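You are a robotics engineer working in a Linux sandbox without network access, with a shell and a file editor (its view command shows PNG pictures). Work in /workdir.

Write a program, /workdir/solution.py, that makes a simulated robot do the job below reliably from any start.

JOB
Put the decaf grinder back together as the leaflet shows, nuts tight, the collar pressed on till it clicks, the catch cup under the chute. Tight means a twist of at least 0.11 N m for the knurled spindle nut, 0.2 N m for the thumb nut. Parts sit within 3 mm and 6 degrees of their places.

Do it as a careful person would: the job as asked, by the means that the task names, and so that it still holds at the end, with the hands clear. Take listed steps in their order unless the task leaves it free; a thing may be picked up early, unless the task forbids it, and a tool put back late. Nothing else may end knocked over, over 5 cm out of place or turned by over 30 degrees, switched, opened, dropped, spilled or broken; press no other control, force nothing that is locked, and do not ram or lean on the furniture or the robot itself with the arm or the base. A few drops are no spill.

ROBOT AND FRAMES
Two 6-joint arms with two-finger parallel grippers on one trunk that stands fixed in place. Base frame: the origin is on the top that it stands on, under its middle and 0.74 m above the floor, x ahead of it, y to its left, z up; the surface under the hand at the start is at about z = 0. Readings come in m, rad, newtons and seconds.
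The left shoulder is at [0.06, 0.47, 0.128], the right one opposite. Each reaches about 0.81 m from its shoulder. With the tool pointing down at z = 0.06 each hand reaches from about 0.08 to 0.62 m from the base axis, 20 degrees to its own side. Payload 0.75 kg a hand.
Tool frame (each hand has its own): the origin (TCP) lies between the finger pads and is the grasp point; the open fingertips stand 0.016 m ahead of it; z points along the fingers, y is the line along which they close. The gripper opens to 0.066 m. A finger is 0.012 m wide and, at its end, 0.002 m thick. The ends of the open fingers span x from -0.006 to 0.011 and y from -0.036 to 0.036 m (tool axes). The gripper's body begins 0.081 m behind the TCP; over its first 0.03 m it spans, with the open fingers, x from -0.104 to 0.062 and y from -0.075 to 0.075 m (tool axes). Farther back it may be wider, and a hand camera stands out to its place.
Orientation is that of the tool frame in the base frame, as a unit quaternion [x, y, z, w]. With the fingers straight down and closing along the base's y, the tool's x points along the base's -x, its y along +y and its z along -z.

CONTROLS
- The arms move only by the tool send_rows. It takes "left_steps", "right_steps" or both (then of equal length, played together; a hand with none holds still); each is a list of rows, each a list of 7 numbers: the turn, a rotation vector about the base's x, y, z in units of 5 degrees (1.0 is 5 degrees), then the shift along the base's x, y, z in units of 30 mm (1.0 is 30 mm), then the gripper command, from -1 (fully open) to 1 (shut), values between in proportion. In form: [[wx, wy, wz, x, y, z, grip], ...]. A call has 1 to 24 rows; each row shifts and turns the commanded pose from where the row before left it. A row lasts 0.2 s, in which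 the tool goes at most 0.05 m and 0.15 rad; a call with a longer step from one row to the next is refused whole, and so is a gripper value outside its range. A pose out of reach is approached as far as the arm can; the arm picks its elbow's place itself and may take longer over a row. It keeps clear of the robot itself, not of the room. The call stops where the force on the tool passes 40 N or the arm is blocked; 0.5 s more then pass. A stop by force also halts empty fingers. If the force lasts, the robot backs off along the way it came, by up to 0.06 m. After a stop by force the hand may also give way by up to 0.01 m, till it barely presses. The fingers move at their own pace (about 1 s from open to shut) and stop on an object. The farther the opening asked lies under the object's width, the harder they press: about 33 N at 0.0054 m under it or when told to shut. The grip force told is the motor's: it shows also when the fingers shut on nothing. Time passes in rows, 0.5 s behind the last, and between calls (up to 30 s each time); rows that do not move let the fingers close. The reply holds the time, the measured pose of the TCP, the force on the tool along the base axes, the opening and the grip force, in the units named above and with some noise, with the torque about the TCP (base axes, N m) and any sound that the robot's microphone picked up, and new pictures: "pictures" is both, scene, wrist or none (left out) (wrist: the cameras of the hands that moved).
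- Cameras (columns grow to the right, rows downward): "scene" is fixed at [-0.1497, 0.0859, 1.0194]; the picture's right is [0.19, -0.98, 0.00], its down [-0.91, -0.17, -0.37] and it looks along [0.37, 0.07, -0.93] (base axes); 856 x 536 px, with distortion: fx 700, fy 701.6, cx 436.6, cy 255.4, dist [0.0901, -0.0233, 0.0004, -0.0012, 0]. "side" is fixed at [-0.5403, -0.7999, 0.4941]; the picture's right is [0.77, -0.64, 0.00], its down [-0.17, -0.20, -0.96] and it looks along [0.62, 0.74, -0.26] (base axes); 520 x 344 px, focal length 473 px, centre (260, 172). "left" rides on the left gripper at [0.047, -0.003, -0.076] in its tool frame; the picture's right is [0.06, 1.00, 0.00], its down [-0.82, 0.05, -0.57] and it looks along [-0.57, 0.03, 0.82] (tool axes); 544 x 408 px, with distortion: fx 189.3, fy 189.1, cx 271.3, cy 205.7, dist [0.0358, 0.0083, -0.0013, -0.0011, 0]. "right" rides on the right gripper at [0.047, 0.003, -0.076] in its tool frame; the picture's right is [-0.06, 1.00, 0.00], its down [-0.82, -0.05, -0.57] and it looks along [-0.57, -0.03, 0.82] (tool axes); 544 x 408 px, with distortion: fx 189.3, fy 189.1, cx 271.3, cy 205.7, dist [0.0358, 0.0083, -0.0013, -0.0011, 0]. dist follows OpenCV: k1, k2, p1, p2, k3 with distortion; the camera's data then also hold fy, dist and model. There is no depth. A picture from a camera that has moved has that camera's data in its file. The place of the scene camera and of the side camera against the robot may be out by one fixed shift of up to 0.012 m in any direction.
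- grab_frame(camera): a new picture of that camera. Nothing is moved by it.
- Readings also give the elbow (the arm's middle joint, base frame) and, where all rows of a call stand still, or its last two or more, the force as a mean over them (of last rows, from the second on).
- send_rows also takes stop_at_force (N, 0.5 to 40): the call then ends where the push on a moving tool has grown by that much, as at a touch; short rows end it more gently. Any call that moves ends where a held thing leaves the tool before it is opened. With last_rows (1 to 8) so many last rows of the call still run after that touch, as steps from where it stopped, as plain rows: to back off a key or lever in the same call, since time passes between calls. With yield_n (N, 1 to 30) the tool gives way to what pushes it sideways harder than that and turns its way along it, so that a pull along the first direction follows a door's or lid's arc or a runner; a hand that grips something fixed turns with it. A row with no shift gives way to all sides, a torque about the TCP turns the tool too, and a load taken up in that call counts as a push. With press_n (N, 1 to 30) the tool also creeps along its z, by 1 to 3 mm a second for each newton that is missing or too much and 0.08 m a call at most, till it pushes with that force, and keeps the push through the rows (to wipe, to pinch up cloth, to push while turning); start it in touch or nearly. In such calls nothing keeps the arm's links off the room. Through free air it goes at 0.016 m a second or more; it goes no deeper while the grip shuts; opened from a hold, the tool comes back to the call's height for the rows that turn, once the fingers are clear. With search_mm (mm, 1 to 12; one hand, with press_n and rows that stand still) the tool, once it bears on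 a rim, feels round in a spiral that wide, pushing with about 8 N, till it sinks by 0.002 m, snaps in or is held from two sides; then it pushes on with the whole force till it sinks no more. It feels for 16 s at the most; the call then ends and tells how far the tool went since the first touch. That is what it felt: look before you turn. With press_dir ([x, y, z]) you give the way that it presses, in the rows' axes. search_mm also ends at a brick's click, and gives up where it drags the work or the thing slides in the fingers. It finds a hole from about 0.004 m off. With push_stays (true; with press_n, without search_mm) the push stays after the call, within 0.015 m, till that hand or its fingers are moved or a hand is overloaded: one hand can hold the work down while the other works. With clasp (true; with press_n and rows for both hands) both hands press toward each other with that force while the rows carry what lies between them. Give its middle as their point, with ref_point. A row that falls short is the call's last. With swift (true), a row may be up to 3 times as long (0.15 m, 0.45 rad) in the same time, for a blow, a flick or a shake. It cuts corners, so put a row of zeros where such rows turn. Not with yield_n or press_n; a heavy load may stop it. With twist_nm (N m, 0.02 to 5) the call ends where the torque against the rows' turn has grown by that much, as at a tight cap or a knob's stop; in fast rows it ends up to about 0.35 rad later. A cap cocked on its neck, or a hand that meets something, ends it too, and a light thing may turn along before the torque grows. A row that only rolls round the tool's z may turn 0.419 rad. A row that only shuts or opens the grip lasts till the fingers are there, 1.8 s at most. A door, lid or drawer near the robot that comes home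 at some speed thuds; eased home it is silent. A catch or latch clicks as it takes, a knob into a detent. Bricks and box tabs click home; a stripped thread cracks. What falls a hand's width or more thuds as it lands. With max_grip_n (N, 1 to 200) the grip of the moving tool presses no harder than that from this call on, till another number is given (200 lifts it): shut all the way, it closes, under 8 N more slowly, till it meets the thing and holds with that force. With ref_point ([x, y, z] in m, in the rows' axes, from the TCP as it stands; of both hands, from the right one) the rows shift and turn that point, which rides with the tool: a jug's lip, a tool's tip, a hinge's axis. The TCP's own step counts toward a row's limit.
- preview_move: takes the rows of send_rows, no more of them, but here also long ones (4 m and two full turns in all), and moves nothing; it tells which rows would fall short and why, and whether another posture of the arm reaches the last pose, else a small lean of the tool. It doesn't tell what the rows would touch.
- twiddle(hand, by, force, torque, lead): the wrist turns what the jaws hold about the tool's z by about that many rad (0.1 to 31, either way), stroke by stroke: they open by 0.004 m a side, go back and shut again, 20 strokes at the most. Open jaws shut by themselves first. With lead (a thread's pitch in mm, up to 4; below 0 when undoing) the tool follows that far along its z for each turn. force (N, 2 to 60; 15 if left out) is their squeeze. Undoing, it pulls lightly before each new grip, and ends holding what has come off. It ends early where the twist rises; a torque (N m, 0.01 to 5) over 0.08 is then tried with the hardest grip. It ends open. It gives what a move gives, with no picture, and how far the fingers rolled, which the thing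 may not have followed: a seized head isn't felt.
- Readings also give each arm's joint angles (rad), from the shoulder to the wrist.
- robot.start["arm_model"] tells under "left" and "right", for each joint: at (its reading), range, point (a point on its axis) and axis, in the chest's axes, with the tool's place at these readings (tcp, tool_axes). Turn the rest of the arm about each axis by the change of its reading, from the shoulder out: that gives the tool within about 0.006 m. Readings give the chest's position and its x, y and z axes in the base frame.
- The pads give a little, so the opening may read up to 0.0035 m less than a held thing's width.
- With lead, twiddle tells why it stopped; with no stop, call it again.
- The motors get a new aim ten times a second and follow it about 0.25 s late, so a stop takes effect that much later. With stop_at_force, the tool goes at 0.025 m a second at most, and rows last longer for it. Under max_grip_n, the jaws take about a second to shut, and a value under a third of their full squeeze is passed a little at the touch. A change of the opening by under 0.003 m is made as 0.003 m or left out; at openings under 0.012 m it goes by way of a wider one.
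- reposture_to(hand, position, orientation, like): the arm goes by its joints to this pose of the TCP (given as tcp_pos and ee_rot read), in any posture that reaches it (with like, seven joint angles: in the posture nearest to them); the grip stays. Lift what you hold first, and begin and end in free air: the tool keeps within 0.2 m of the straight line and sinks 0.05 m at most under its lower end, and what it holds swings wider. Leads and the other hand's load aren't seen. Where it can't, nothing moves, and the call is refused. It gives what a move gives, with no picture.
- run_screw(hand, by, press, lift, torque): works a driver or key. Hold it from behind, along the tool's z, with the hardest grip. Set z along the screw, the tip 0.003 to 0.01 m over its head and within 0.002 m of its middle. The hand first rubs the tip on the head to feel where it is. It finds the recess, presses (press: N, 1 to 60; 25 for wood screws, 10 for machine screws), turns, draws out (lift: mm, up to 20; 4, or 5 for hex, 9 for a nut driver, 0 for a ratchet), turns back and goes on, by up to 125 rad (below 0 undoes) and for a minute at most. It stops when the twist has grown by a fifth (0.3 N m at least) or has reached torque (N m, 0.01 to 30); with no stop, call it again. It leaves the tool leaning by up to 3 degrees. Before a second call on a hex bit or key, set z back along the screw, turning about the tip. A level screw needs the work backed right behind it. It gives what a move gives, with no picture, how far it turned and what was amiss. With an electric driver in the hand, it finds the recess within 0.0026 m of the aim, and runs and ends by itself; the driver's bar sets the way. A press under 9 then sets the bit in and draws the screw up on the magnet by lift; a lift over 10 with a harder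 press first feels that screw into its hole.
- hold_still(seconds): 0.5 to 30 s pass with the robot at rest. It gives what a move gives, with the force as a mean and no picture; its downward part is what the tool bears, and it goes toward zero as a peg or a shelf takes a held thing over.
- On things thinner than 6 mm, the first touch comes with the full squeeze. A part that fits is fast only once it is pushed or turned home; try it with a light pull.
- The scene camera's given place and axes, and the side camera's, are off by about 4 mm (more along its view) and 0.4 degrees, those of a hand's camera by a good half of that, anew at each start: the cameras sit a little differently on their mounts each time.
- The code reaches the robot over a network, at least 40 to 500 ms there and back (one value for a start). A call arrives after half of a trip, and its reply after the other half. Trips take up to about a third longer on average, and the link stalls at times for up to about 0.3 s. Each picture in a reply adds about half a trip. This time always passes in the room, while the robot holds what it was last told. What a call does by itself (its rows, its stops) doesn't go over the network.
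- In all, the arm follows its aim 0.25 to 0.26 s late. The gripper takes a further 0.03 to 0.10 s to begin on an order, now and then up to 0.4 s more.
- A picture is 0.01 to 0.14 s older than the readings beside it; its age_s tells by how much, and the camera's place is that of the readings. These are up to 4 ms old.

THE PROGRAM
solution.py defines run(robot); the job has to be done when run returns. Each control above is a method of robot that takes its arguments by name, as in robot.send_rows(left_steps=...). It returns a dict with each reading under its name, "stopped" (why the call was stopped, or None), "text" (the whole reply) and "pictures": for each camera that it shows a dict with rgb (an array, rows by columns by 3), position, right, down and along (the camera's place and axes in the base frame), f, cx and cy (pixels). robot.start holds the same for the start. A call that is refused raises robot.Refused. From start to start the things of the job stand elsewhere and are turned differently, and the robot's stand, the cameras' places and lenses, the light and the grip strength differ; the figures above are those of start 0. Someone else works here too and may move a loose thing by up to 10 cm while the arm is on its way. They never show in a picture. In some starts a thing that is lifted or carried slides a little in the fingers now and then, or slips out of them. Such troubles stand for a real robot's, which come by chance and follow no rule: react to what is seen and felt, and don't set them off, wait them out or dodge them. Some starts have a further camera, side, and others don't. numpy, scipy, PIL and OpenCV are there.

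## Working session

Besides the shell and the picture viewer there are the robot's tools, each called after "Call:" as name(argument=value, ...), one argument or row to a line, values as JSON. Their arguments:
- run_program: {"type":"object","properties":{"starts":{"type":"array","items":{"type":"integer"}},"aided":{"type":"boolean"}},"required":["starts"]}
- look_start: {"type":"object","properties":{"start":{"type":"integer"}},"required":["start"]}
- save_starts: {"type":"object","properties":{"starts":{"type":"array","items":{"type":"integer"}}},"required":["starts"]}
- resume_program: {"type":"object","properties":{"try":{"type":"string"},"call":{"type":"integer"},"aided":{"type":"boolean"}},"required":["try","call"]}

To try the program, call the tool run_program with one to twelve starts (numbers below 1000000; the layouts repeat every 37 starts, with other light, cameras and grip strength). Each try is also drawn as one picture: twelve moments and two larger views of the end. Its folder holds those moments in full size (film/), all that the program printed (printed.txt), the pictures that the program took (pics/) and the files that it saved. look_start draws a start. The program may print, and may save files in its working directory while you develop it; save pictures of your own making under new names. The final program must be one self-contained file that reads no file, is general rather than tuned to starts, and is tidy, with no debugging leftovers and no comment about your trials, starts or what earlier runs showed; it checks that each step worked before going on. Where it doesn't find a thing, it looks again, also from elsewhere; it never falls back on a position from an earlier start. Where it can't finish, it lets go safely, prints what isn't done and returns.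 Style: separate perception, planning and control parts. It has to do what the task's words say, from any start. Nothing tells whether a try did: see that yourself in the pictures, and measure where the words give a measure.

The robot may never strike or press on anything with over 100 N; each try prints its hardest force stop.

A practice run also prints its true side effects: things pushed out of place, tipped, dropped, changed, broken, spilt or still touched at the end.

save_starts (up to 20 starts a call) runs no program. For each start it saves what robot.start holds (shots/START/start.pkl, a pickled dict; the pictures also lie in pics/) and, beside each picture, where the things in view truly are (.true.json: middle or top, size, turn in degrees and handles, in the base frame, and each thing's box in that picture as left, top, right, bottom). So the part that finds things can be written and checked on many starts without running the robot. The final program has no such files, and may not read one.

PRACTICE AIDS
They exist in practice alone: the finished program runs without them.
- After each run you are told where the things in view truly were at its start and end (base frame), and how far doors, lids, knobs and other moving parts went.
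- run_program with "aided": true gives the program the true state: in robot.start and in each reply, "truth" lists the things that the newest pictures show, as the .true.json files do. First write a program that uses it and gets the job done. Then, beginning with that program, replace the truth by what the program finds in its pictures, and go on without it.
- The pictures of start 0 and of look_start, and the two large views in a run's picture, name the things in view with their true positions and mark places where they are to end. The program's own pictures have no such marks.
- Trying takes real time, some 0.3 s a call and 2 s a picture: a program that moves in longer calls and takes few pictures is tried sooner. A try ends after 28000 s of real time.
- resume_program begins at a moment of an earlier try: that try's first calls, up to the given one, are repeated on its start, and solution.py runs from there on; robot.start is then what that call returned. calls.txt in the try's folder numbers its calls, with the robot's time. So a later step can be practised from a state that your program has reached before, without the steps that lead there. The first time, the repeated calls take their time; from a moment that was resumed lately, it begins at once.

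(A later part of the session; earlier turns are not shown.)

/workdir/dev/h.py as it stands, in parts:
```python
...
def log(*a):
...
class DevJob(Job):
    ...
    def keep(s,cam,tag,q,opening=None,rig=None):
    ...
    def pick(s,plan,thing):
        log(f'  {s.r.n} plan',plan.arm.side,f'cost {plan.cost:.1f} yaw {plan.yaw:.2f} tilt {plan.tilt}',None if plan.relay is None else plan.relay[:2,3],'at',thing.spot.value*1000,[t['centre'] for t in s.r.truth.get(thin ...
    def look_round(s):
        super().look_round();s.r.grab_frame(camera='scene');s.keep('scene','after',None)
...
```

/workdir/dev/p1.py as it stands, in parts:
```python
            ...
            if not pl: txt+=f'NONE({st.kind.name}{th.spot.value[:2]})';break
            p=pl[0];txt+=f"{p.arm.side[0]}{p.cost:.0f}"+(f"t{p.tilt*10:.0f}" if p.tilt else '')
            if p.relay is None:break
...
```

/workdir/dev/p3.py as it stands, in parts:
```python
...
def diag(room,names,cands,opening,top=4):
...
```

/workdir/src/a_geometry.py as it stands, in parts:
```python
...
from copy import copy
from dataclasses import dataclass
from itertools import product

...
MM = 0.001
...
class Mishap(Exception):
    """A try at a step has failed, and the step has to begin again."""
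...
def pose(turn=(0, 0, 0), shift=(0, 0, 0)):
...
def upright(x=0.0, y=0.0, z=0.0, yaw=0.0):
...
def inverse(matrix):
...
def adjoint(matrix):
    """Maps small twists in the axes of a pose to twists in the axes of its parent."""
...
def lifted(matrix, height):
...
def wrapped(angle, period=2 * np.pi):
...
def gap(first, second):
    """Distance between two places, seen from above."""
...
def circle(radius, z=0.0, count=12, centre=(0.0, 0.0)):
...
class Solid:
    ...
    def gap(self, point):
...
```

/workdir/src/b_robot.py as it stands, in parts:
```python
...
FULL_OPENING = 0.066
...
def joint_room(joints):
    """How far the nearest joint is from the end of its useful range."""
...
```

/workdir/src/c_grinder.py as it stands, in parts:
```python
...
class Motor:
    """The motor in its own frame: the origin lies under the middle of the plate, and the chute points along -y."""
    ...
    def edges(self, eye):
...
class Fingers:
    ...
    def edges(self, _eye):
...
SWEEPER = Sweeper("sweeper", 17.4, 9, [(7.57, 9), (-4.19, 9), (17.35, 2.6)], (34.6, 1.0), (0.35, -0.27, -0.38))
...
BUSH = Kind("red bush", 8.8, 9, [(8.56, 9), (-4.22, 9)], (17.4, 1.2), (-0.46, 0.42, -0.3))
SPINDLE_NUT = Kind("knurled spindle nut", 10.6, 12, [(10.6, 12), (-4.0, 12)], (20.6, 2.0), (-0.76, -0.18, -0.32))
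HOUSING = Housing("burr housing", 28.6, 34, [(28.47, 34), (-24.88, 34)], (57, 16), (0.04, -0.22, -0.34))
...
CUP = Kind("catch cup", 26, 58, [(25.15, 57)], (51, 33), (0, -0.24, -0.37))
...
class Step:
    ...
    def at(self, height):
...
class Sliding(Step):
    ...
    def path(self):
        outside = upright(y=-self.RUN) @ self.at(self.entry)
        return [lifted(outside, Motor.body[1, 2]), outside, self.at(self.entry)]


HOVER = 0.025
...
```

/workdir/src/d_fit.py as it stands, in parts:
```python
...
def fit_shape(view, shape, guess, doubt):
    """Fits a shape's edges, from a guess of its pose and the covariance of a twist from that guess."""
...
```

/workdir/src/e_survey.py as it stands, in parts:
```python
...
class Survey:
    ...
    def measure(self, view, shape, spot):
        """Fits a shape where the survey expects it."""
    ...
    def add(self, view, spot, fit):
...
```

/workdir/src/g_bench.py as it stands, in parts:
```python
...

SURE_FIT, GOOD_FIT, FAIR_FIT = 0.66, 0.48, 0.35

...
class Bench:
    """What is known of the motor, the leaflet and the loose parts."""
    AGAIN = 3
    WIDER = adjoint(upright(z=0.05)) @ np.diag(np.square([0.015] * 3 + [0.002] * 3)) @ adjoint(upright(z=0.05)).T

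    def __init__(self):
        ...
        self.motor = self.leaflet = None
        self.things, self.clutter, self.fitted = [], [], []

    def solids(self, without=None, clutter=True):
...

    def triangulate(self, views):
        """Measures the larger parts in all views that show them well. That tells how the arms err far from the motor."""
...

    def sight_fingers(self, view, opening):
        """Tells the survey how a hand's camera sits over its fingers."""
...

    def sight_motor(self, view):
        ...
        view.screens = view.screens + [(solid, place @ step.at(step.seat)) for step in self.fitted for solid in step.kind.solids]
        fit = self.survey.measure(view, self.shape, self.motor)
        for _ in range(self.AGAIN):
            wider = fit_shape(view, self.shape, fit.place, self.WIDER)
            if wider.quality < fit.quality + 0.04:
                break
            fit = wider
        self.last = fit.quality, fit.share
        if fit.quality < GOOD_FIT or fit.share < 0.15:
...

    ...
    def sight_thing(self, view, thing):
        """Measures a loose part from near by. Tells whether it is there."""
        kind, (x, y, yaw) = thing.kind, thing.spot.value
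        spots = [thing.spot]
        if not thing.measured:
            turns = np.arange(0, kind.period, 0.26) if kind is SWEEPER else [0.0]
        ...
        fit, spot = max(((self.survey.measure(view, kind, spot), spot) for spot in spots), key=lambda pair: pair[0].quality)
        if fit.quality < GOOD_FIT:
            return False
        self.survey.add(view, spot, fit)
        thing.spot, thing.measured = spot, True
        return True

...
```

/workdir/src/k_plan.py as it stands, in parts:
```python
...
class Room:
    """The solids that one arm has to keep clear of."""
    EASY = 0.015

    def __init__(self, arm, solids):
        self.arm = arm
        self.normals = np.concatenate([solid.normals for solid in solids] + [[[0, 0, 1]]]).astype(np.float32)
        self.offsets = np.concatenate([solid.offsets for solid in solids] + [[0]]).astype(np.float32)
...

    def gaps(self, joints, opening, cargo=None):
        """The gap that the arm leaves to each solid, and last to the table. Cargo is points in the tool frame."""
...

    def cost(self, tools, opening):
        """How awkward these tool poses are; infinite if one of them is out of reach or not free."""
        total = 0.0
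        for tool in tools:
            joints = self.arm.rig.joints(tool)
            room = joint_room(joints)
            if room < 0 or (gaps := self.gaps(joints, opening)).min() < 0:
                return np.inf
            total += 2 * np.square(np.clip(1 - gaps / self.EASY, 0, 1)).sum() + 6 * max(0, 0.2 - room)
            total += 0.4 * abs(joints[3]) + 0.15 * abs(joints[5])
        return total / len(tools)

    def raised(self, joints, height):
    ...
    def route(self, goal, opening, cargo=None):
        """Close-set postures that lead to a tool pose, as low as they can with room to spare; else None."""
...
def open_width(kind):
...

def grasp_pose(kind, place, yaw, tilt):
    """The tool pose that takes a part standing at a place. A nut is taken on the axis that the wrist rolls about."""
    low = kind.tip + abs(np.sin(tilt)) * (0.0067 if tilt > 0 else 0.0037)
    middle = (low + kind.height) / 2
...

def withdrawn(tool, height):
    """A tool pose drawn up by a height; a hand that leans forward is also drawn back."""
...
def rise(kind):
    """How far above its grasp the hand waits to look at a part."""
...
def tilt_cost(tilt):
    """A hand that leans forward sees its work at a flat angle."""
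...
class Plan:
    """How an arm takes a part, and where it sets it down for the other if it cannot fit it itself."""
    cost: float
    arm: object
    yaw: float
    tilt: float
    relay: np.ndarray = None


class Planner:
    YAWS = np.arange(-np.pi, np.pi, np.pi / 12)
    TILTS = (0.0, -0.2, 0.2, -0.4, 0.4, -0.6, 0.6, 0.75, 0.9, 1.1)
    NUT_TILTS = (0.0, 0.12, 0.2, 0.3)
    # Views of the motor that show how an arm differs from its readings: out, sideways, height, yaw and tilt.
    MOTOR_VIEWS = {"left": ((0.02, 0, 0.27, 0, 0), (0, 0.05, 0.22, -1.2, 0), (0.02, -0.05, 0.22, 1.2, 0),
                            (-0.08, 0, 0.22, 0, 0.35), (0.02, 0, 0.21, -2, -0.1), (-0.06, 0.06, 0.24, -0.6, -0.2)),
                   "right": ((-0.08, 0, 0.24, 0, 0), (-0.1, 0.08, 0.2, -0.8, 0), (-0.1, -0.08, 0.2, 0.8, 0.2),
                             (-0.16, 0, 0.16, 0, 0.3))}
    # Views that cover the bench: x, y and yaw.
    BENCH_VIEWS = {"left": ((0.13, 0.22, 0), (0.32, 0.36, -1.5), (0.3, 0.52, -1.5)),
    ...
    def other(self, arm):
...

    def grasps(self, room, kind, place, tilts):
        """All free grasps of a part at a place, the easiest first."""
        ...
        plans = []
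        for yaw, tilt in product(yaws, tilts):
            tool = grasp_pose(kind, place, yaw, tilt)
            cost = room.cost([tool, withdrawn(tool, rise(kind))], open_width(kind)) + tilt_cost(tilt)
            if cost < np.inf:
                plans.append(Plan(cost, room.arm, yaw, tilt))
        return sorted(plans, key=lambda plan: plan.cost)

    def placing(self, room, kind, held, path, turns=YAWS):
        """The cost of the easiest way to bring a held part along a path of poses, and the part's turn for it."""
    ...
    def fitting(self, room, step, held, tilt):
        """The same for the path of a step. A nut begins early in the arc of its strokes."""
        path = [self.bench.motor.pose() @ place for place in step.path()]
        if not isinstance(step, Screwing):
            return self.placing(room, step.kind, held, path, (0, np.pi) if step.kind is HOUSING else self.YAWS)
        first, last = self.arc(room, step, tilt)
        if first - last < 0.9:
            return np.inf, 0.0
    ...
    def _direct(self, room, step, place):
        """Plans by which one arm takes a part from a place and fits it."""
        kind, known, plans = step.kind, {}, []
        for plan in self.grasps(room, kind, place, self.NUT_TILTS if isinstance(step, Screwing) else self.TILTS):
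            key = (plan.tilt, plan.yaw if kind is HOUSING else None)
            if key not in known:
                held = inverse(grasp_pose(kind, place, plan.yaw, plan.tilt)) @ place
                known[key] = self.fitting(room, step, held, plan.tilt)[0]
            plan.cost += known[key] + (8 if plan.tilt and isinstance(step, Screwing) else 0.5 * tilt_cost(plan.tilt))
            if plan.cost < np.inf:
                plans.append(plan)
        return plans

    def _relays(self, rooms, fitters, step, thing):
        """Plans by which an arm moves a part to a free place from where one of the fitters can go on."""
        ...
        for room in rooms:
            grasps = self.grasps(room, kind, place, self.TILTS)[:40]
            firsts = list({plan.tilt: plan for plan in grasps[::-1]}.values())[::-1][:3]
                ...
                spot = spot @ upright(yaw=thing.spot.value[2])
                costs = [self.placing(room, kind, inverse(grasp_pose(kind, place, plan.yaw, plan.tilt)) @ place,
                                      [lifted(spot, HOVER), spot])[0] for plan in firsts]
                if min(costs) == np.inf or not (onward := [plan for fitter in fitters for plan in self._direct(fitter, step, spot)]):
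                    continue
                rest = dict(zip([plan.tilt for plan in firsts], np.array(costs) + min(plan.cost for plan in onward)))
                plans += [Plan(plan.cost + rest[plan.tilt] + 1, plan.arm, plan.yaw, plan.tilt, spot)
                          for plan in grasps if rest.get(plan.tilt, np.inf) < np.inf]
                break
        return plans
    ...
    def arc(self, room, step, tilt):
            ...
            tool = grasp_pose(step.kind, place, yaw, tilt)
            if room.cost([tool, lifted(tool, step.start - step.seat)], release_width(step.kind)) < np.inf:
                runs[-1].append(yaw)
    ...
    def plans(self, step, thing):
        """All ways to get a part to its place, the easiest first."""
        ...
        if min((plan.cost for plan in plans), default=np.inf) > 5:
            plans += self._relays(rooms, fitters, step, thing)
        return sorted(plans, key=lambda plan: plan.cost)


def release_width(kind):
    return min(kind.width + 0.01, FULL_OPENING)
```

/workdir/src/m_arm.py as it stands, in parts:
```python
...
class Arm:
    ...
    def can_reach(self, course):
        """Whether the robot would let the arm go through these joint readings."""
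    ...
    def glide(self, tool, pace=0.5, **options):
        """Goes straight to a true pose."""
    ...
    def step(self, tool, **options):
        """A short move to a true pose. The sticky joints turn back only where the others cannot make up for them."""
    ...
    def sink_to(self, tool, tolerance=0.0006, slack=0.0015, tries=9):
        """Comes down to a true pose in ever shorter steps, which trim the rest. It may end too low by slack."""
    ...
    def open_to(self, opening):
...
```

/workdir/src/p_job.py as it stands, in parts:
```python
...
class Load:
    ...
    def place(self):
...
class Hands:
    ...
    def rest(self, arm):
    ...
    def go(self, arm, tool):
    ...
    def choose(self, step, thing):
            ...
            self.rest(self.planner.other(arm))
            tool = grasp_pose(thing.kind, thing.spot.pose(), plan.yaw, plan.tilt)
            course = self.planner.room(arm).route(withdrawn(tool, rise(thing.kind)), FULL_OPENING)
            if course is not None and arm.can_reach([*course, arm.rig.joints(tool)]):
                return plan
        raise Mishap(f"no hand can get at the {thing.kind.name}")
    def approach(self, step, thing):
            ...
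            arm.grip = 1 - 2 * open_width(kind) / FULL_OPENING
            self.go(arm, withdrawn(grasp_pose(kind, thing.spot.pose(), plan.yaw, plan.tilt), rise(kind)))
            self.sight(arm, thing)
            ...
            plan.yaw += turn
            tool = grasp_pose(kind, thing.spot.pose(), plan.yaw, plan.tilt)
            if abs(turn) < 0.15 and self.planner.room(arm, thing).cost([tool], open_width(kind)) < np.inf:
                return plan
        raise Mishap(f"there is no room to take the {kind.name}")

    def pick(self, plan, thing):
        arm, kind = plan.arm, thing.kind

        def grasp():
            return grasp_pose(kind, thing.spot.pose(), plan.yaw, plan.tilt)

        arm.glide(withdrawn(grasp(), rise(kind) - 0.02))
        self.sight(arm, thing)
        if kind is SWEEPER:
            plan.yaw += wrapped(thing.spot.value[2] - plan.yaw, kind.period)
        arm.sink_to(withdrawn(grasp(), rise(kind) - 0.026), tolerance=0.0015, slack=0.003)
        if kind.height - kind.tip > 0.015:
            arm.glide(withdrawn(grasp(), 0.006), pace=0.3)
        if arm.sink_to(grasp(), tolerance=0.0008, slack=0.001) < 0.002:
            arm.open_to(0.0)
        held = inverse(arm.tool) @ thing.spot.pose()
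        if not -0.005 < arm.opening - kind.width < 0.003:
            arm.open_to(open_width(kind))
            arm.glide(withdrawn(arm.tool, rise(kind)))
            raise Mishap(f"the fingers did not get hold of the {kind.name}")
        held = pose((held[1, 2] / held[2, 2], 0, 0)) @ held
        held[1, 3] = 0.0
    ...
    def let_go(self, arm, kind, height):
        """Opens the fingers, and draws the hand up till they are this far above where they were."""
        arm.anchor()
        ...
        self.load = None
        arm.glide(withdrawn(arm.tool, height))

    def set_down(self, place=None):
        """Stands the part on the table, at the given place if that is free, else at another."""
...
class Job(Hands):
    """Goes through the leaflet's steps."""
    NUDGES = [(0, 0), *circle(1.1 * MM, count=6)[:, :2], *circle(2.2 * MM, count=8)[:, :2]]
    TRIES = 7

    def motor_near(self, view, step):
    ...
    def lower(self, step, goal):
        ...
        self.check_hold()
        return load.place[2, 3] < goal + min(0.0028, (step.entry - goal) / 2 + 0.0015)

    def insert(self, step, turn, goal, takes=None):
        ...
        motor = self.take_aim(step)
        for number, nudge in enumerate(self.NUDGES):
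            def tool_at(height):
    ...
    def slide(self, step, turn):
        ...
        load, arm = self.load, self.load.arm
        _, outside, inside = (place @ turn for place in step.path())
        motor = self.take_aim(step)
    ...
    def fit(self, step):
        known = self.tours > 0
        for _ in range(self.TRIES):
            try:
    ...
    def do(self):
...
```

```bash
cd /workdir; python3 - <<'E'
import re
def sub(p,*pairs):
    s=open(p).read()
    for a,b in pairs:
        assert s.count(a)==1,(p,a,s.count(a));s=s.replace(a,b)
    open(p,'w').write(s)
s=open('src/g_bench.py').read();i=s.index('    def triangulate');j=s.index('    def sight_fingers');open('src/g_bench.py','w').write(s[:i]+s[j:])
sub('src/g_bench.py',
('''        fit = self.survey.measure(view, self.shape, self.motor)
        for _ in range(self.AGAIN):
            wider = fit_shape(view, self.shape, fit.place, self.WIDER)
            if wider.quality < fit.quality + 0.04:
                break
            fit = wider
''','''        fit = refit(view, self.shape, self.survey.measure(view, self.shape, self.motor))
'''),
('''    AGAIN = 3
    WIDER = adjoint(upright(z=0.05)) @ np.diag(np.square([0.015] * 3 + [0.002] * 3)) @ adjoint(upright(z=0.05)).T
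''',''),
('''        self.things, self.clutter, self.fitted = [], [], []
''','''        self.things, self.missed, self.clutter, self.fitted = [], [], [], []
'''),
('''        """Measures a loose part from near by. Tells whether it is there."""''',
 '''        """Measures a loose part from near by. Tells whether it is there.

        Faint edges will do where the part was missed before and the look round has found it again.
        """'''),
('''        if fit.quality < GOOD_FIT:
            return False
        self.survey.add(view, spot, fit)
''','''        fit = refit(view, kind, fit)
        faint = any(other.kind is kind and gap(other.spot.value, (x, y)) < 0.01 for other in self.missed)
        self.last = fit.quality
        if fit.quality < (FAINT_FIT if faint else FAIR_FIT if thing.measured else GOOD_FIT):
            self.missed.append(thing)
            return False
        self.survey.add(view, spot, fit)
'''),
('SURE_FIT, GOOD_FIT, FAIR_FIT = 0.66, 0.48, 0.35','SURE_FIT, GOOD_FIT, FAIR_FIT, FAINT_FIT = 0.66, 0.46, 0.35, 0.27'))
open('src/d_fit.py','a').write('''

def refit(view, shape, fit):
    """Searches more widely round a fit, which may have caught the wrong edges."""
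    from_middle = adjoint(upright(z=0.05))
    doubt = from_middle @ np.diag(np.square([0.015] * 3 + [0.002] * 3)) @ from_middle.T
    while (wider := fit_shape(view, shape, fit.place, doubt)).quality > fit.quality + 0.04:
        fit = wider
    return fit
''')
sub('src/c_grinder.py',
('''        return [lifted(outside, Motor.body[1, 2]), outside, self.at(self.entry)]''',
 '''        return [lifted(outside, Motor.body[1, 2]), lifted(outside, Motor.body[1, 2] / 2), outside, self.at(self.entry)]'''),
('[(10.6, 12), (-4.0, 12)]','[(10.45, 12), (-4.0, 12)]'))
sub('src/k_plan.py',
('''    """The solids that one arm has to keep clear of."""
    EASY = 0.015
''','''    """The solids that one arm has to keep clear of. Its own margins may be used up where nothing else will do."""
    EASY, MARGIN = 0.015, 0.005
'''),
('''        self.arm = arm
        self.normals''','''        self.arm, self.fitting_costs = arm, {}
        self.normals'''),
('''        total = 0.0
        for tool in tools:
            joints = self.arm.rig.joints(tool)
            room = joint_room(joints)
            if room < 0 or (gaps := self.gaps(joints, opening)).min() < 0:
                return np.inf
''','''        total, least = 0.0, 0.0
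        for tool in tools:
            joints = self.arm.rig.joints(tool)
            room = joint_room(joints)
            if room < 0 or (least := min(least, *(gaps := self.gaps(joints, opening)))) < -margin:
                return np.inf
'''),
('def cost(self, tools, opening):','def cost(self, tools, opening, margin=MARGIN):'),
('        return total / len(tools)\n','        return total / len(tools) + (6 - 3 * least / MM if least else 0)\n'),
('''def grasp_pose(kind, place, yaw, tilt):
    """The tool pose that takes a part standing at a place. A nut is taken on the axis that the wrist rolls about."""
    low = kind.tip + abs''','''def release_width(kind):
    return min(kind.width + (0.006 if kind is CUP else 0.01), FULL_OPENING)


def grasp_pose(kind, place, yaw, tilt, lift=0.0):
    """The tool pose that takes a part standing at a place. A nut is taken on the axis that the wrist rolls about."""
    low = kind.tip + lift + abs'''),
('''

def release_width(kind):
    return min(kind.width + 0.01, FULL_OPENING)
''',''),
('''    arm: object
    yaw: float
    tilt: float
    relay: np.ndarray = None
''','''    arm: object
    kind: Kind
    yaw: float
    tilt: float
    lift: float
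    relay: np.ndarray = None

    def grasp(self, place):
        return grasp_pose(self.kind, place, self.yaw, self.tilt, self.lift)

    def held(self, place):
        return inverse(self.grasp(place)) @ place

    def lookout(self, place):
        return withdrawn(self.grasp(place), rise(self.kind))
'''),
('''    TILTS = (0.0, -0.2, 0.2, -0.4, 0.4, -0.6, 0.6, 0.75, 0.9, 1.1)
    NUT_TILTS = (0.0, 0.12, 0.2, 0.3)
''','''    # Ways to hold a part: the hand's tilt, and how much higher than usual the fingers take it.
    GRIPS = list(product((0.0, -0.2, 0.2, -0.4, 0.4, -0.6, 0.6, 0.75, 0.9, 1.1), [0.0]))
    FITTING_GRIPS = {Screwing: list(product((0.0, 0.12, 0.2, 0.3), [0.0])),
                     Sliding: list(product(np.arange(-6, 12) / 10, [0.0, 0.012]))}
'''),
('def grasps(self, room, kind, place, tilts):','def grasps(self, room, kind, place, grips):'),
('''        for yaw, tilt in product(yaws, tilts):
            tool = grasp_pose(kind, place, yaw, tilt)
            cost = room.cost([tool, withdrawn(tool, rise(kind))], open_width(kind)) + tilt_cost(tilt)
            if cost < np.inf:
                plans.append(Plan(cost, room.arm, yaw, tilt))
        return sorted(plans, key=lambda plan: plan.cost)
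''','''        for yaw, (tilt, lift) in product(yaws, grips):
            plan = Plan(tilt_cost(tilt) + (3 if lift else 0), room.arm, kind, yaw, tilt, lift)
            plan.cost += room.cost([plan.grasp(place), plan.lookout(place)], open_width(kind))
            plans.append(plan)
        return easiest_first(plans)
'''),
('''        if not isinstance(step, Screwing):
            return self.placing(room, step.kind, held, path, (0, np.pi) if step.kind is HOUSING else self.YAWS)
''','''        if not isinstance(step, Screwing):
            turns = {HOUSING: (0, np.pi), CUP: np.arange(0, 2 * np.pi, 0.08)}.get(step.kind, self.YAWS)
            return self.placing(room, step.kind, held, path, turns)
'''),
('''        kind, known, plans = step.kind, {}, []
        for plan in self.grasps(room, kind, place, self.NUT_TILTS if isinstance(step, Screwing) else self.TILTS):
            key = (plan.tilt, plan.yaw if kind is HOUSING else None)
            if key not in known:
                held = inverse(grasp_pose(kind, place, plan.yaw, plan.tilt)) @ place
                known[key] = self.fitting(room, step, held, plan.tilt)[0]
            plan.cost += known[key] + (8 if plan.tilt and isinstance(step, Screwing) else 0.5 * tilt_cost(plan.tilt))
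            if plan.cost < np.inf:
                plans.append(plan)
        return plans
''','''        known, plans = room.fitting_costs, self.grasps(room, step.kind, place, self.FITTING_GRIPS.get(type(step), self.GRIPS))
        for plan in plans:
            key = (plan.tilt, plan.lift, plan.yaw if step.kind is HOUSING else None)
            if key not in known:
                known[key] = self.fitting(room, step, plan.held(place), plan.tilt)[0]
            plan.cost += known[key] + (8 if plan.tilt and isinstance(step, Screwing) else 0.5 * tilt_cost(plan.tilt))
        return easiest_first(plans)
'''),
('self.grasps(room, kind, place, self.TILTS)[:40]','self.grasps(room, kind, place, self.GRIPS)[:40]'),
('''                costs = [self.placing(room, kind, inverse(grasp_pose(kind, place, plan.yaw, plan.tilt)) @ place,
                                      [lifted(spot, HOVER), spot])[0] for plan in firsts]
''','''                costs = [self.placing(room, kind, plan.held(place), [lifted(spot, HOVER), spot])[0] for plan in firsts]
'''),
('''                plans += [Plan(plan.cost + rest[plan.tilt] + 1, plan.arm, plan.yaw, plan.tilt, spot)
                          for plan in grasps if rest.get(plan.tilt, np.inf) < np.inf]
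''','''                plans += [replace(plan, cost=plan.cost + rest.get(plan.tilt, np.inf) + 1, relay=spot) for plan in grasps]
'''),
('release_width(step.kind)) < np.inf:','release_width(step.kind), 0.0) < np.inf:'),
('''            plans += self._relays(rooms, fitters, step, thing)
        return sorted(plans, key=lambda plan: plan.cost)
''','''            plans += self._relays(rooms, fitters, step, thing)
        return easiest_first(plans)
'''),
('''class Planner:''','''def easiest_first(plans):
    return sorted((plan for plan in plans if plan.cost < np.inf), key=lambda plan: plan.cost)


class Planner:'''))
sub('src/a_geometry.py',('from dataclasses import dataclass','from dataclasses import dataclass, replace'),('from itertools import product','from itertools import cycle, islice, product'))
sub('src/p_job.py',
('''            tool = grasp_pose(thing.kind, thing.spot.pose(), plan.yaw, plan.tilt)
            course = self.planner.room(arm).route(withdrawn(tool, rise(thing.kind)), FULL_OPENING)
            if course is not None and arm.can_reach([*course, arm.rig.joints(tool)]):
''','''            course = self.planner.room(arm).route(plan.lookout(thing.spot.pose()), FULL_OPENING)
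            if course is not None and arm.can_reach([*course, arm.rig.joints(plan.grasp(thing.spot.pose()))]):
'''),
('self.go(arm, withdrawn(grasp_pose(kind, thing.spot.pose(), plan.yaw, plan.tilt), rise(kind)))','self.go(arm, plan.lookout(thing.spot.pose()))'),
('''            tool = grasp_pose(kind, thing.spot.pose(), plan.yaw, plan.tilt)
            if abs(turn) < 0.15 and self.planner.room(arm, thing).cost([tool], open_width(kind)) < np.inf:
''','''            cost = self.planner.room(arm, thing).cost([plan.grasp(thing.spot.pose())], open_width(kind))
            if abs(turn) < 0.15 and cost < plan.cost + 6:
'''),
('''    def pick(self, plan, thing):
        arm, kind = plan.arm, thing.kind

        def grasp():
            return grasp_pose(kind, thing.spot.pose(), plan.yaw, plan.tilt)

        arm.glide(withdrawn(grasp(), rise(kind) - 0.02))
        self.sight(arm, thing)
        if kind is SWEEPER:
            plan.yaw += wrapped(thing.spot.value[2] - plan.yaw, kind.period)
        arm.sink_to(withdrawn(grasp(), rise(kind) - 0.026), tolerance=0.0015, slack=0.003)
        if kind.height - kind.tip > 0.015:
            arm.glide(withdrawn(grasp(), 0.006), pace=0.3)
        if arm.sink_to(grasp(), tolerance=0.0008, slack=0.001) < 0.002:
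            arm.open_to(0.0)
        held = inverse(arm.tool) @ thing.spot.pose()
        if not -0.005 < arm.opening - kind.width < 0.003:
            arm.open_to(open_width(kind))
            arm.glide(withdrawn(arm.tool, rise(kind)))
            raise Mishap(f"the fingers did not get hold of the {kind.name}")
        held = pose''','''    def close_on(self, plan, thing):
        """Comes down round a part, with a last look on the way, and shuts the fingers. Tells whether they hold it."""
        arm, kind = plan.arm, thing.kind
        arm.glide(withdrawn(plan.grasp(thing.spot.pose()), rise(kind) - 0.02))
        self.sight(arm, thing)
        if kind is SWEEPER:
            plan.yaw += wrapped(thing.spot.value[2] - plan.yaw, kind.period)
        grasp, tolerance = plan.grasp(thing.spot.pose()), 0.0008 if kind.radius < 0.02 else 0.0014
        arm.sink_to(withdrawn(grasp, rise(kind) - 0.026), tolerance=0.0015, slack=0.003)
        if kind.height - kind.tip > 0.015:
            arm.glide(withdrawn(grasp, 0.006), pace=0.3)
        if arm.sink_to(grasp, tolerance, slack=1.3 * tolerance) < 2.5 * tolerance:
            arm.open_to(0.0)
        if -0.005 < arm.opening - kind.width < 0.003:
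            return True
        arm.open_to(open_width(kind))
        arm.glide(withdrawn(arm.tool, rise(kind)))
        return False

    def pick(self, plan, thing):
        arm, kind = plan.arm, thing.kind
        if not any(self.close_on(plan, thing) for _ in range(3)):
            raise Mishap(f"the fingers did not get hold of the {kind.name}")
        held = inverse(arm.tool) @ thing.spot.pose()
        held = pose'''),
('''        """Opens the fingers, and draws the hand up till they are this far above where they were."""''',
 '''        """Opens the fingers, and draws the hand back till they are this far above where they were."""'''),
('''        arm.glide(withdrawn(arm.tool, height))

    def set_down''','''        arm.glide(arm.tool @ upright(z=height / min(arm.tool[2, 2], -0.7)))

    def set_down'''),
('''    NUDGES = [(0, 0), *circle(1.1 * MM, count=6)[:, :2], *circle(2.2 * MM, count=8)[:, :2]]
    TRIES = 7
''','''    NUDGES = [*circle(1.1 * MM, count=6)[[0, 3, 1, 4, 2, 5], :2], *circle(2.2 * MM, count=8)[[0, 4, 2, 6, 1, 5, 3, 7], :2]]
    TRIES = 8
    nudges = None
'''),
('enumerate(self.NUDGES):','enumerate([(0, 0), (0, 0), *islice(self.nudges, 6)]):'),
('min(0.0028, (step.entry - goal) / 2 + 0.0015)','min(0.0045, 0.0018 + 0.17 * (step.entry - goal))'),
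('''        _, outside, inside = (place''','''        *_, outside, inside = (place'''),
('''        known = self.tours > 0
''','''        known, self.nudges = self.tours > 0, cycle(self.NUDGES)
'''))
sub('dev/h.py',("tilt {plan.tilt}'","tilt {plan.tilt} lift {plan.lift}'"),
("    def look_round(s):","""    def sight(s,arm,thing):
        try: super().sight(arm,thing)
        finally:
            if s.bench.last<.55: log(f'  {s.r.n} sight q {s.bench.last:.2f}',thing.spot.value*1000,[t['centre'] for t in s.r.truth.get(thing.kind.name,[])])
    def close_on(s,plan,thing):
        r=super().close_on(plan,thing)
        if not r: log(f'  {s.r.n} close_on failed')
        return r
    def recover(s,m):
        r=super().recover(m)
        if isinstance(m,Slipped):
            s.r.grab_frame(camera='scene');s.keep('scene','slip',None);log('   SLIP',s.r.truth.get(s.now))
        return r
    def look_round(s):"""))
sub('dev/p1.py',("""(f"t{p.tilt*10:.0f}" if p.tilt else '')""","""(f"t{p.tilt*10:.0f}" if p.tilt else '')+('^' if p.lift else '')"""))
E
cd dev; export OMP_NUM_THREADS=1 OPENBLAS_NUM_THREADS=1; (python3 p1.py 7 12 17 19 21 23 25 27 29 31 33 35 15 > /tmp/o1 & python3 p1.py 36 16 10 18 20 22 24 26 28 30 32 34 13 > /tmp/o2; wait); cat /tmp/o1 /tmp/o2
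```

```text
7 [0.41 0.12] 89 l1 l1 l1 l1 l1 l0 l1 l1 r3t-4>l1 l2t4 r1>l0 r1>l0 r23>l22t5^ 41s
12 [0.33 0.28] 97 l1 l11 l1 l2t2 l2 l0 l1 l4t2>l1 l1 l0 l1t2 l0 l2t-5 19s
17 [0.36 0.18] 85 l2 l1 l1 l4t-4 l1 l0 r4t2>l1 r3>l1 r2>l1 l3t-4 l1t2 l0 l3t-3 21s
19 [0.34 0.21] -87 l1 l1 l1 l1 l1 l0 r3>l1 r3>l1 l1 l1t2 l1t2 l0 r4t-6>l2t-3 33s
21 [0.4  0.19] -85 l2t2 l1 l1 l1 l1 l0 l5t4>l1 l5t-4>l1 l1 l0 l2t4 l1t2 l2t-3 19s
23 [0.4  0.17] -92 l1 l1 l1 l2 l1 l0 l1 l1 l1 r7t6>l1t-2 l0 l1t2 l2t-3 18s
25 [0.34 0.22] -91 l1 l2t-2 l1 ? l1 l0 l1 l4t-2>l1 l4t-6 l1t-2 l2t-4 l0 r4t4>l2t-3 26s
27 [0.37 0.18] 82 l2t2 l1 l1 l2t2 l1 l0 r3>l1 l1 r2>l1 r2t2>l0 r5t6>l0 l0 l6t-3^ 24s
29 [0.41 0.23] -92 l1 l1 l1 l1 l1 l0 l1 l1 l1 l0 l1t2 r1>l0 r3>l2t-3 29s
31 [0.39 0.15] -5 l2 l2t-2 l1 l1 l1 l0 l5t-6>l1 l1 l1 r1>l0 l1t2 l3t-6 r2t-4 15s
33 [0.38 0.17] -19 l2t2 l1 l1 l2 l1 l0 r4>l2 r4>l2 r6t-4>l3t-2 l4t-6 l0 l0 r2t-5 20s
35 [0.39 0.1 ] -93 l1 l1 l1 l3t-2 l1 l0 r3>l1 r20t8>l11t1 l3t4 r1>l0 l3t-6 l1t2 l1t-3 24s
15 [0.39 0.07] 109 l1 l1 l1 l1 l1 l0 l11t1 r5t-2>l3 l1 l0 l2t4 l1t2 r3>l2t-4 25s
36 [0.39 0.1 ] 85 l1 l1 l1 l1 ? l0 l4t2>l1 r3>l1 l1 l1t2 r1>l0 r1>l0 r24t-4>l22t5^ 38s
16 [0.2  0.06] -88 l1 l1 l1 l1 l1 l1 l1 l4t2>l1 l1t2 l1t2 r17t11>l3t-4 r4t2>l3t-4 l22t10^ 27s
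10 [0.39 0.15] 95 l1 l2t2 l1 l1 l1 l0 l1 l5t-6>l1 l1t2 r1>l0 r7t8>l0 l0 l6t6 27s
18 [0.32 0.12] -93 l1 l2t-2 l1 l1 l1 l0 r3>l1 r3>l1 r2t2>l1 l2t-2 l0 r1>l0 r2t-5 20s
20 [0.38 0.18] -94 l1 l1 l2t-2 l1 l1 l0 l1 r3>l1 l3t4 r1>l0 l0 l0 l2t-4 18s
22 [0.31 0.13] -5 l1 l1 l1 l1 l1 l0 r3>l1 r3>l1 l1 l1t2 r2t2>l0 r1>l0 l1t-3 25s
24 [0.39 0.16] -104 l1 l1 l1 l1 l1 l0 l1 l4 l2t2 l2t4 r6t6>l1t-2 l0 r3>l2t-3 27s
26 [0.31 0.17] -92 l1 l1 l1 l1 l1 l0 l1 r3>l1 l1t2 l1t-2 l0 r3t-6>l0 l2t-3 19s
28 [0.37 0.14] -88 l1 l1 l1 l1 l1 l0 r8t6>l2 r4t-2>l2 l1 l0 l5t4 l3t4 r3t-6 15s
30 [0.31 0.18] 10 l1 l1 l1 l1 l1 l0 l3t2>l1 l4t-4>l1 l1 l0 l3t-6 l0 r2t-4 17s
32 [0.38 0.19] 178 l1 l1 l1 l3t2 l1 l0 l1 l3t2>l1 l1 l3t-6 r1>l0 l2t4 r4t-4>l2t-3 29s
34 [0.37 0.15] -84 l1 l1 l1 l1 l1 l0 r4t-2>l1 l1 l1 l2t4 l3t4 l1 l1t-3 19s
13 [0.36 0.07] -92 l1 l1 l1 l1 l1 l0 l1 l12t3 r3t-2>l2t-2 l3t-4 l1t2 r2>l1t2 l1t-3 22s
```

```bash
cd /workdir && wc -l src/* dev/h.py dev/r.py dev/mk.sh && cat dev/mk.sh dev/r.py dev/h.py
```

```text
   135 src/a_geometry.py
   107 src/b_robot.py
   231 src/c_grinder.py
   176 src/d_fit.py
   132 src/e_survey.py
   127 src/f_overhead.py
   142 src/g_bench.py
   295 src/k_plan.py
   317 src/m_arm.py
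   395 src/p_job.py
    11 src/z_run.py
   117 dev/h.py
     1 dev/r.py
     3 dev/mk.sh
  2189 total
#!/bin/bash
# mk.sh [dev files...] : builds solution.py
cd /workdir; cat src/[a-y]_*.py > solution.py; for f in "$@"; do cat $f >> solution.py; done; python3 -m py_compile solution.py && rm -rf __pycache__
def run(robot): dev_run(robot)
# ---- dev harness
import pickle,time,traceback,inspect,builtins
np.set_printoptions(precision=2,suppress=True,linewidth=200)
BYNAME={k.name:k for k in KINDS}
_LOG=None
def log(*a):
    global _LOG
    _LOG=_LOG or open('log.txt','w');builtins.print(*a,file=_LOG,flush=True)
def print(*a): log('##',*a);builtins.print(*a)
class Log:
    def __init__(s,robot,start):
        s.r=robot;s.start=start;s.Refused=robot.Refused;s.truth={};s.n=0;s.trace=[];s.note(start);s.keys=set(start)
    def note(s,r):
        for n in {t['name'] for t in r.get('truth') or []}: s.truth[n]=[dict(t,call=s.n) for t in r['truth'] if t['name']==n]
    def __getattr__(s,k):
        def f(**kw):
            r=getattr(s.r,k)(**kw);s.n+=1;s.note(r);s.last=r
            s.trace.append((s.n,k,kw,{a:b for a,b in r.items() if a not in('pictures','text','truth')}))
            if k=='preview_move' and 'every row is in reach' not in r['text']: log('   preview:',r['text'][20:120].replace('\n',' '))
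            if k in('send_rows','reposture_to'):
                new={a:r[a] for a in set(r)-s.keys if 'mean force' not in a and 'allow' not in a and 'so far' not in a}
                new={a:b for a,b in new.items() if 'torque' not in str(b)}
                if new or r['stopped'] and 'torque' not in r['stopped']: log('   call',s.n,str(new)[:170],r['stopped'])
            return r
        return f
class DevJob(Job):
    def __init__(s,robot,start=None):
        s.r=Log(robot,start or robot.start);super().__init__(s.r);s.rec=[];s.t0=time.time();s.marks={};s.hook();s.now=''
    def hook(s):
        for a in s.arms.values():
            def f(course,a=a,**k):
                q0=a.joints;r=Arm.follow(a,course,**k)
                s.r.trace[-1][3]['lag']=dict(side=a.side,q0=q0,q=a.joints,aim=a.aim,way=a.way.copy(),goal=course[-1],ok=k.get('learn',True) and a.anchored and not r,by=inspect.stack(0)[1].function);return r
            def v(a=a):
                w=Arm.view(a);s.keep(a.side,inspect.stack(0)[1].function,w.posture,a.opening,a.rig.value.copy());return w
            a.follow=f;a.view=v
    def keep(s,cam,tag,q,opening=None,rig=None):
        p=dict(s.r.last['pictures'][cam]);p['jpg']=cv2.imencode('.jpg',p.pop('rgb'),[cv2.IMWRITE_JPEG_QUALITY,97,cv2.IMWRITE_JPEG_SAMPLING_FACTOR,cv2.IMWRITE_JPEG_SAMPLING_FACTOR_444])[1]
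        s.rec.append(dict(tag=tag+' '+(s.load.kind.name if s.load else s.now),hand=cam,pic=p,q=q,opening=opening,truth=dict(s.r.truth),rig=rig,call=s.r.n,tour=s.tours,
            held=s.load and s.load.taken.copy(),motor=s.bench.motor and s.bench.motor.value.copy(),fitted=len(s.bench.fitted)))
    def tru(s,kind,near=None):
        L=s.r.truth.get(kind.name)
        if not L:return ''
        m=s.r.truth['grinder motor'][0];t=min(L,key=lambda t:gap(t['centre'],m['centre'] if near is None else near))
        loc=carry(inverse(upright(*m['centre'][:2],0,np.radians(m['yaw']))),t['centre'])*1000
        return f"TRUE {t['centre'][:2]} local {loc[:2].round(1)} z {t['foot_top_z']} tilt {t['tilt']} yaw {t['yaw']} (age {s.r.n-t['call']})"
    def look_at_load(s):
        v=super().look_at_load();l=s.bench.last
        log(f'  {s.r.n} load q {l[0]:.2f} {l[1]:.2f} px {l[2]:.1f} {(l[3]*1000).round(0)}',s.load.arm.opening,'SLID' if s.load.slid else '',s.tru(s.load.kind,s.load.place[:3,3]) if l[2]>2 else '');return v
    def motor_near(s,view,step):
        b=s.bench.motor.pose();m=super().motor_near(view,step);l=s.bench.last
        log(f'  {s.r.n} motor q {l[0]:.2f} share {l[1]:.2f} moved {(twist_between(b@step.at(step.entry),m@step.at(step.entry))[2:]*1000).round(1)}');return m
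    def lower(s,step,goal):
        r=super().lower(step,goal);log(f'  {s.r.n} lower {r} foot {s.load.place[2,3]*1000:.1f} goal {goal*1000:.1f} F {s.load.arm.force}');return r
    def pick(s,plan,thing):
        log(f'  {s.r.n} plan',plan.arm.side,f'cost {plan.cost:.1f} yaw {plan.yaw:.2f} tilt {plan.tilt} lift {plan.lift}',None if plan.relay is None else plan.relay[:2,3],'at',thing.spot.value*1000,[t['centre'] for t in s.r.truth.get(thing.kind.name,[])]);super().pick(plan,thing)
    def sight(s,arm,thing):
        try: super().sight(arm,thing)
        finally:
            if s.bench.last<.55: log(f'  {s.r.n} sight q {s.bench.last:.2f}',thing.spot.value*1000,[t['centre'] for t in s.r.truth.get(thing.kind.name,[])])
    def close_on(s,plan,thing):
        r=super().close_on(plan,thing)
        if not r: log(f'  {s.r.n} close_on failed')
        return r
    def recover(s,m):
        r=super().recover(m)
        if isinstance(m,Slipped):
            s.r.grab_frame(camera='scene');s.keep('scene','slip',None);log('   SLIP',s.r.truth.get(s.now))
        return r
    def look_round(s):
        super().look_round();s.r.grab_frame(camera='scene');s.keep('scene','after',None)
        log(f'  {s.r.n} stock',' '.join(f"{t.kind.name.split()[-1][:4]} {t.score:.2f}"+(f"/{min(gap(t.spot.value,u['centre']) for u in s.r.truth[t.kind.name])*1000:.0f}" if t.kind.name in s.r.truth else '') for t in s.bench.things),len(s.bench.things),'of',13-len(s.bench.fitted))
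        for k in KINDS:
            for t in s.r.truth.get(k.name,[]):
                if t['tilt']>8: log('   TIPPED',t)
    def put_in_place(s,step):
        a=s.load.arm;super().put_in_place(step);s.check(a,step)
    def check(s,a,step):
        v=a.view();off=s.bench.sight_fitted(v,step,s.motor_near(v,step))
        log(f'  {s.r.n} fitted',None if off is None else (off*1000).round(1),f'q {s.bench.last:.2f}',s.tru(step.kind,carry(s.bench.motor.pose(),[*step.place,0])))
    def fit(s,step):
        s.now=step.kind.name;log(f'== {step.kind.name} call {s.r.n} real {time.time()-s.t0:.0f}s');s.mark(STEPS.index(step));super().fit(step)
    def mark(s,i):
        if s.tours: s.marks[i]=(s.r.n,pickle.dumps(dict(rigs={h:a.rig.value for h,a in s.arms.items()},lag={h:(a.lag.state,a.lag.doubt) for h,a in s.arms.items()},motor=s.bench.motor.value,leaflet=s.bench.leaflet,clutter=[c.points for c in s.bench.clutter],
            things=[(t.kind.name,t.spot.value) for t in s.bench.things],grip={h:a.grip for h,a in s.arms.items()})))
    def restore(s,O,i):
        for h,a in s.arms.items():
            a.rig.value=O['rigs'][h].copy();a.lag.state,a.lag.doubt=O['lag'][h];a.grip=O['grip'][h];a.rig.guess=a.rig.value.copy();a.rig.spread=a.rig.spread*.05
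        b=s.bench;b.motor=Spot(*O['motor'],.001,.005);b.leaflet=O['leaflet'];b.things=[Thing(BYNAME[n],Spot(*v)) for n,v in O['things']];b.clutter=[Solid(c) for c in O['clutter']];s.tours=1
        for st in STEPS[:i]: b.add_fitted(st)
        s.r.keys|=set(s.r.start)
    def save(s):
        pickle.dump(dict(rec=s.rec,trace=s.r.trace,marks=s.marks,spot=s.bench.motor and s.bench.motor.value,rigs={h:a.rig.value for h,a in s.arms.items()}),open('rec.pkl','wb'));print('calls',s.r.n,f'real {time.time()-s.t0:.0f}s')
def _wrap(name,fmt):
    old=getattr(NutRunner,name)
    def f(s,*a,**k):
        t=time.time();r=old(s,*a,**k);log(f'   {s.arm.robot.n} {name}',fmt(s,r),f'{time.time()-t:.0f}s');return r
    setattr(NutRunner,name,f)
_wrap('stroke',lambda s,r:f'{s.turned:.1f} twist {s.arm.twist:.2f} {r}')
_wrap('wring',lambda s,r:f'{np.array(s.last)} {s.arm.opening}')
_wrap('engage',lambda s,r:f'{r} turned {s.turned:.1f} arc {np.array(s.arc)}')
def dev_run(robot,cls=DevJob,old=None,i=0,steps=None):
    st=None
    if old:
        O=pickle.loads(pickle.load(open(f'/workdir/runs/{old}/rec.pkl','rb'))['marks'][i][1])
        st=robot.send_rows(left_steps=[[0]*6+[O['grip']['left']]],right_steps=[[0]*6+[O['grip']['right']]],pictures='both')
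    j=cls(robot,st)
    def work():
        if old:
            j.restore(O,i)
            for step in STEPS[i:steps]: j.fit(step)
        else: j.do()
    for part in (work,j.clear_away):
        try: part()
        except (Stuck,Mishap) as e: print('Stopped:',e)
        except Exception: log(traceback.format_exc());print(traceback.format_exc()[-300:])
    print('fitted',len(j.bench.fitted));j.save()
```

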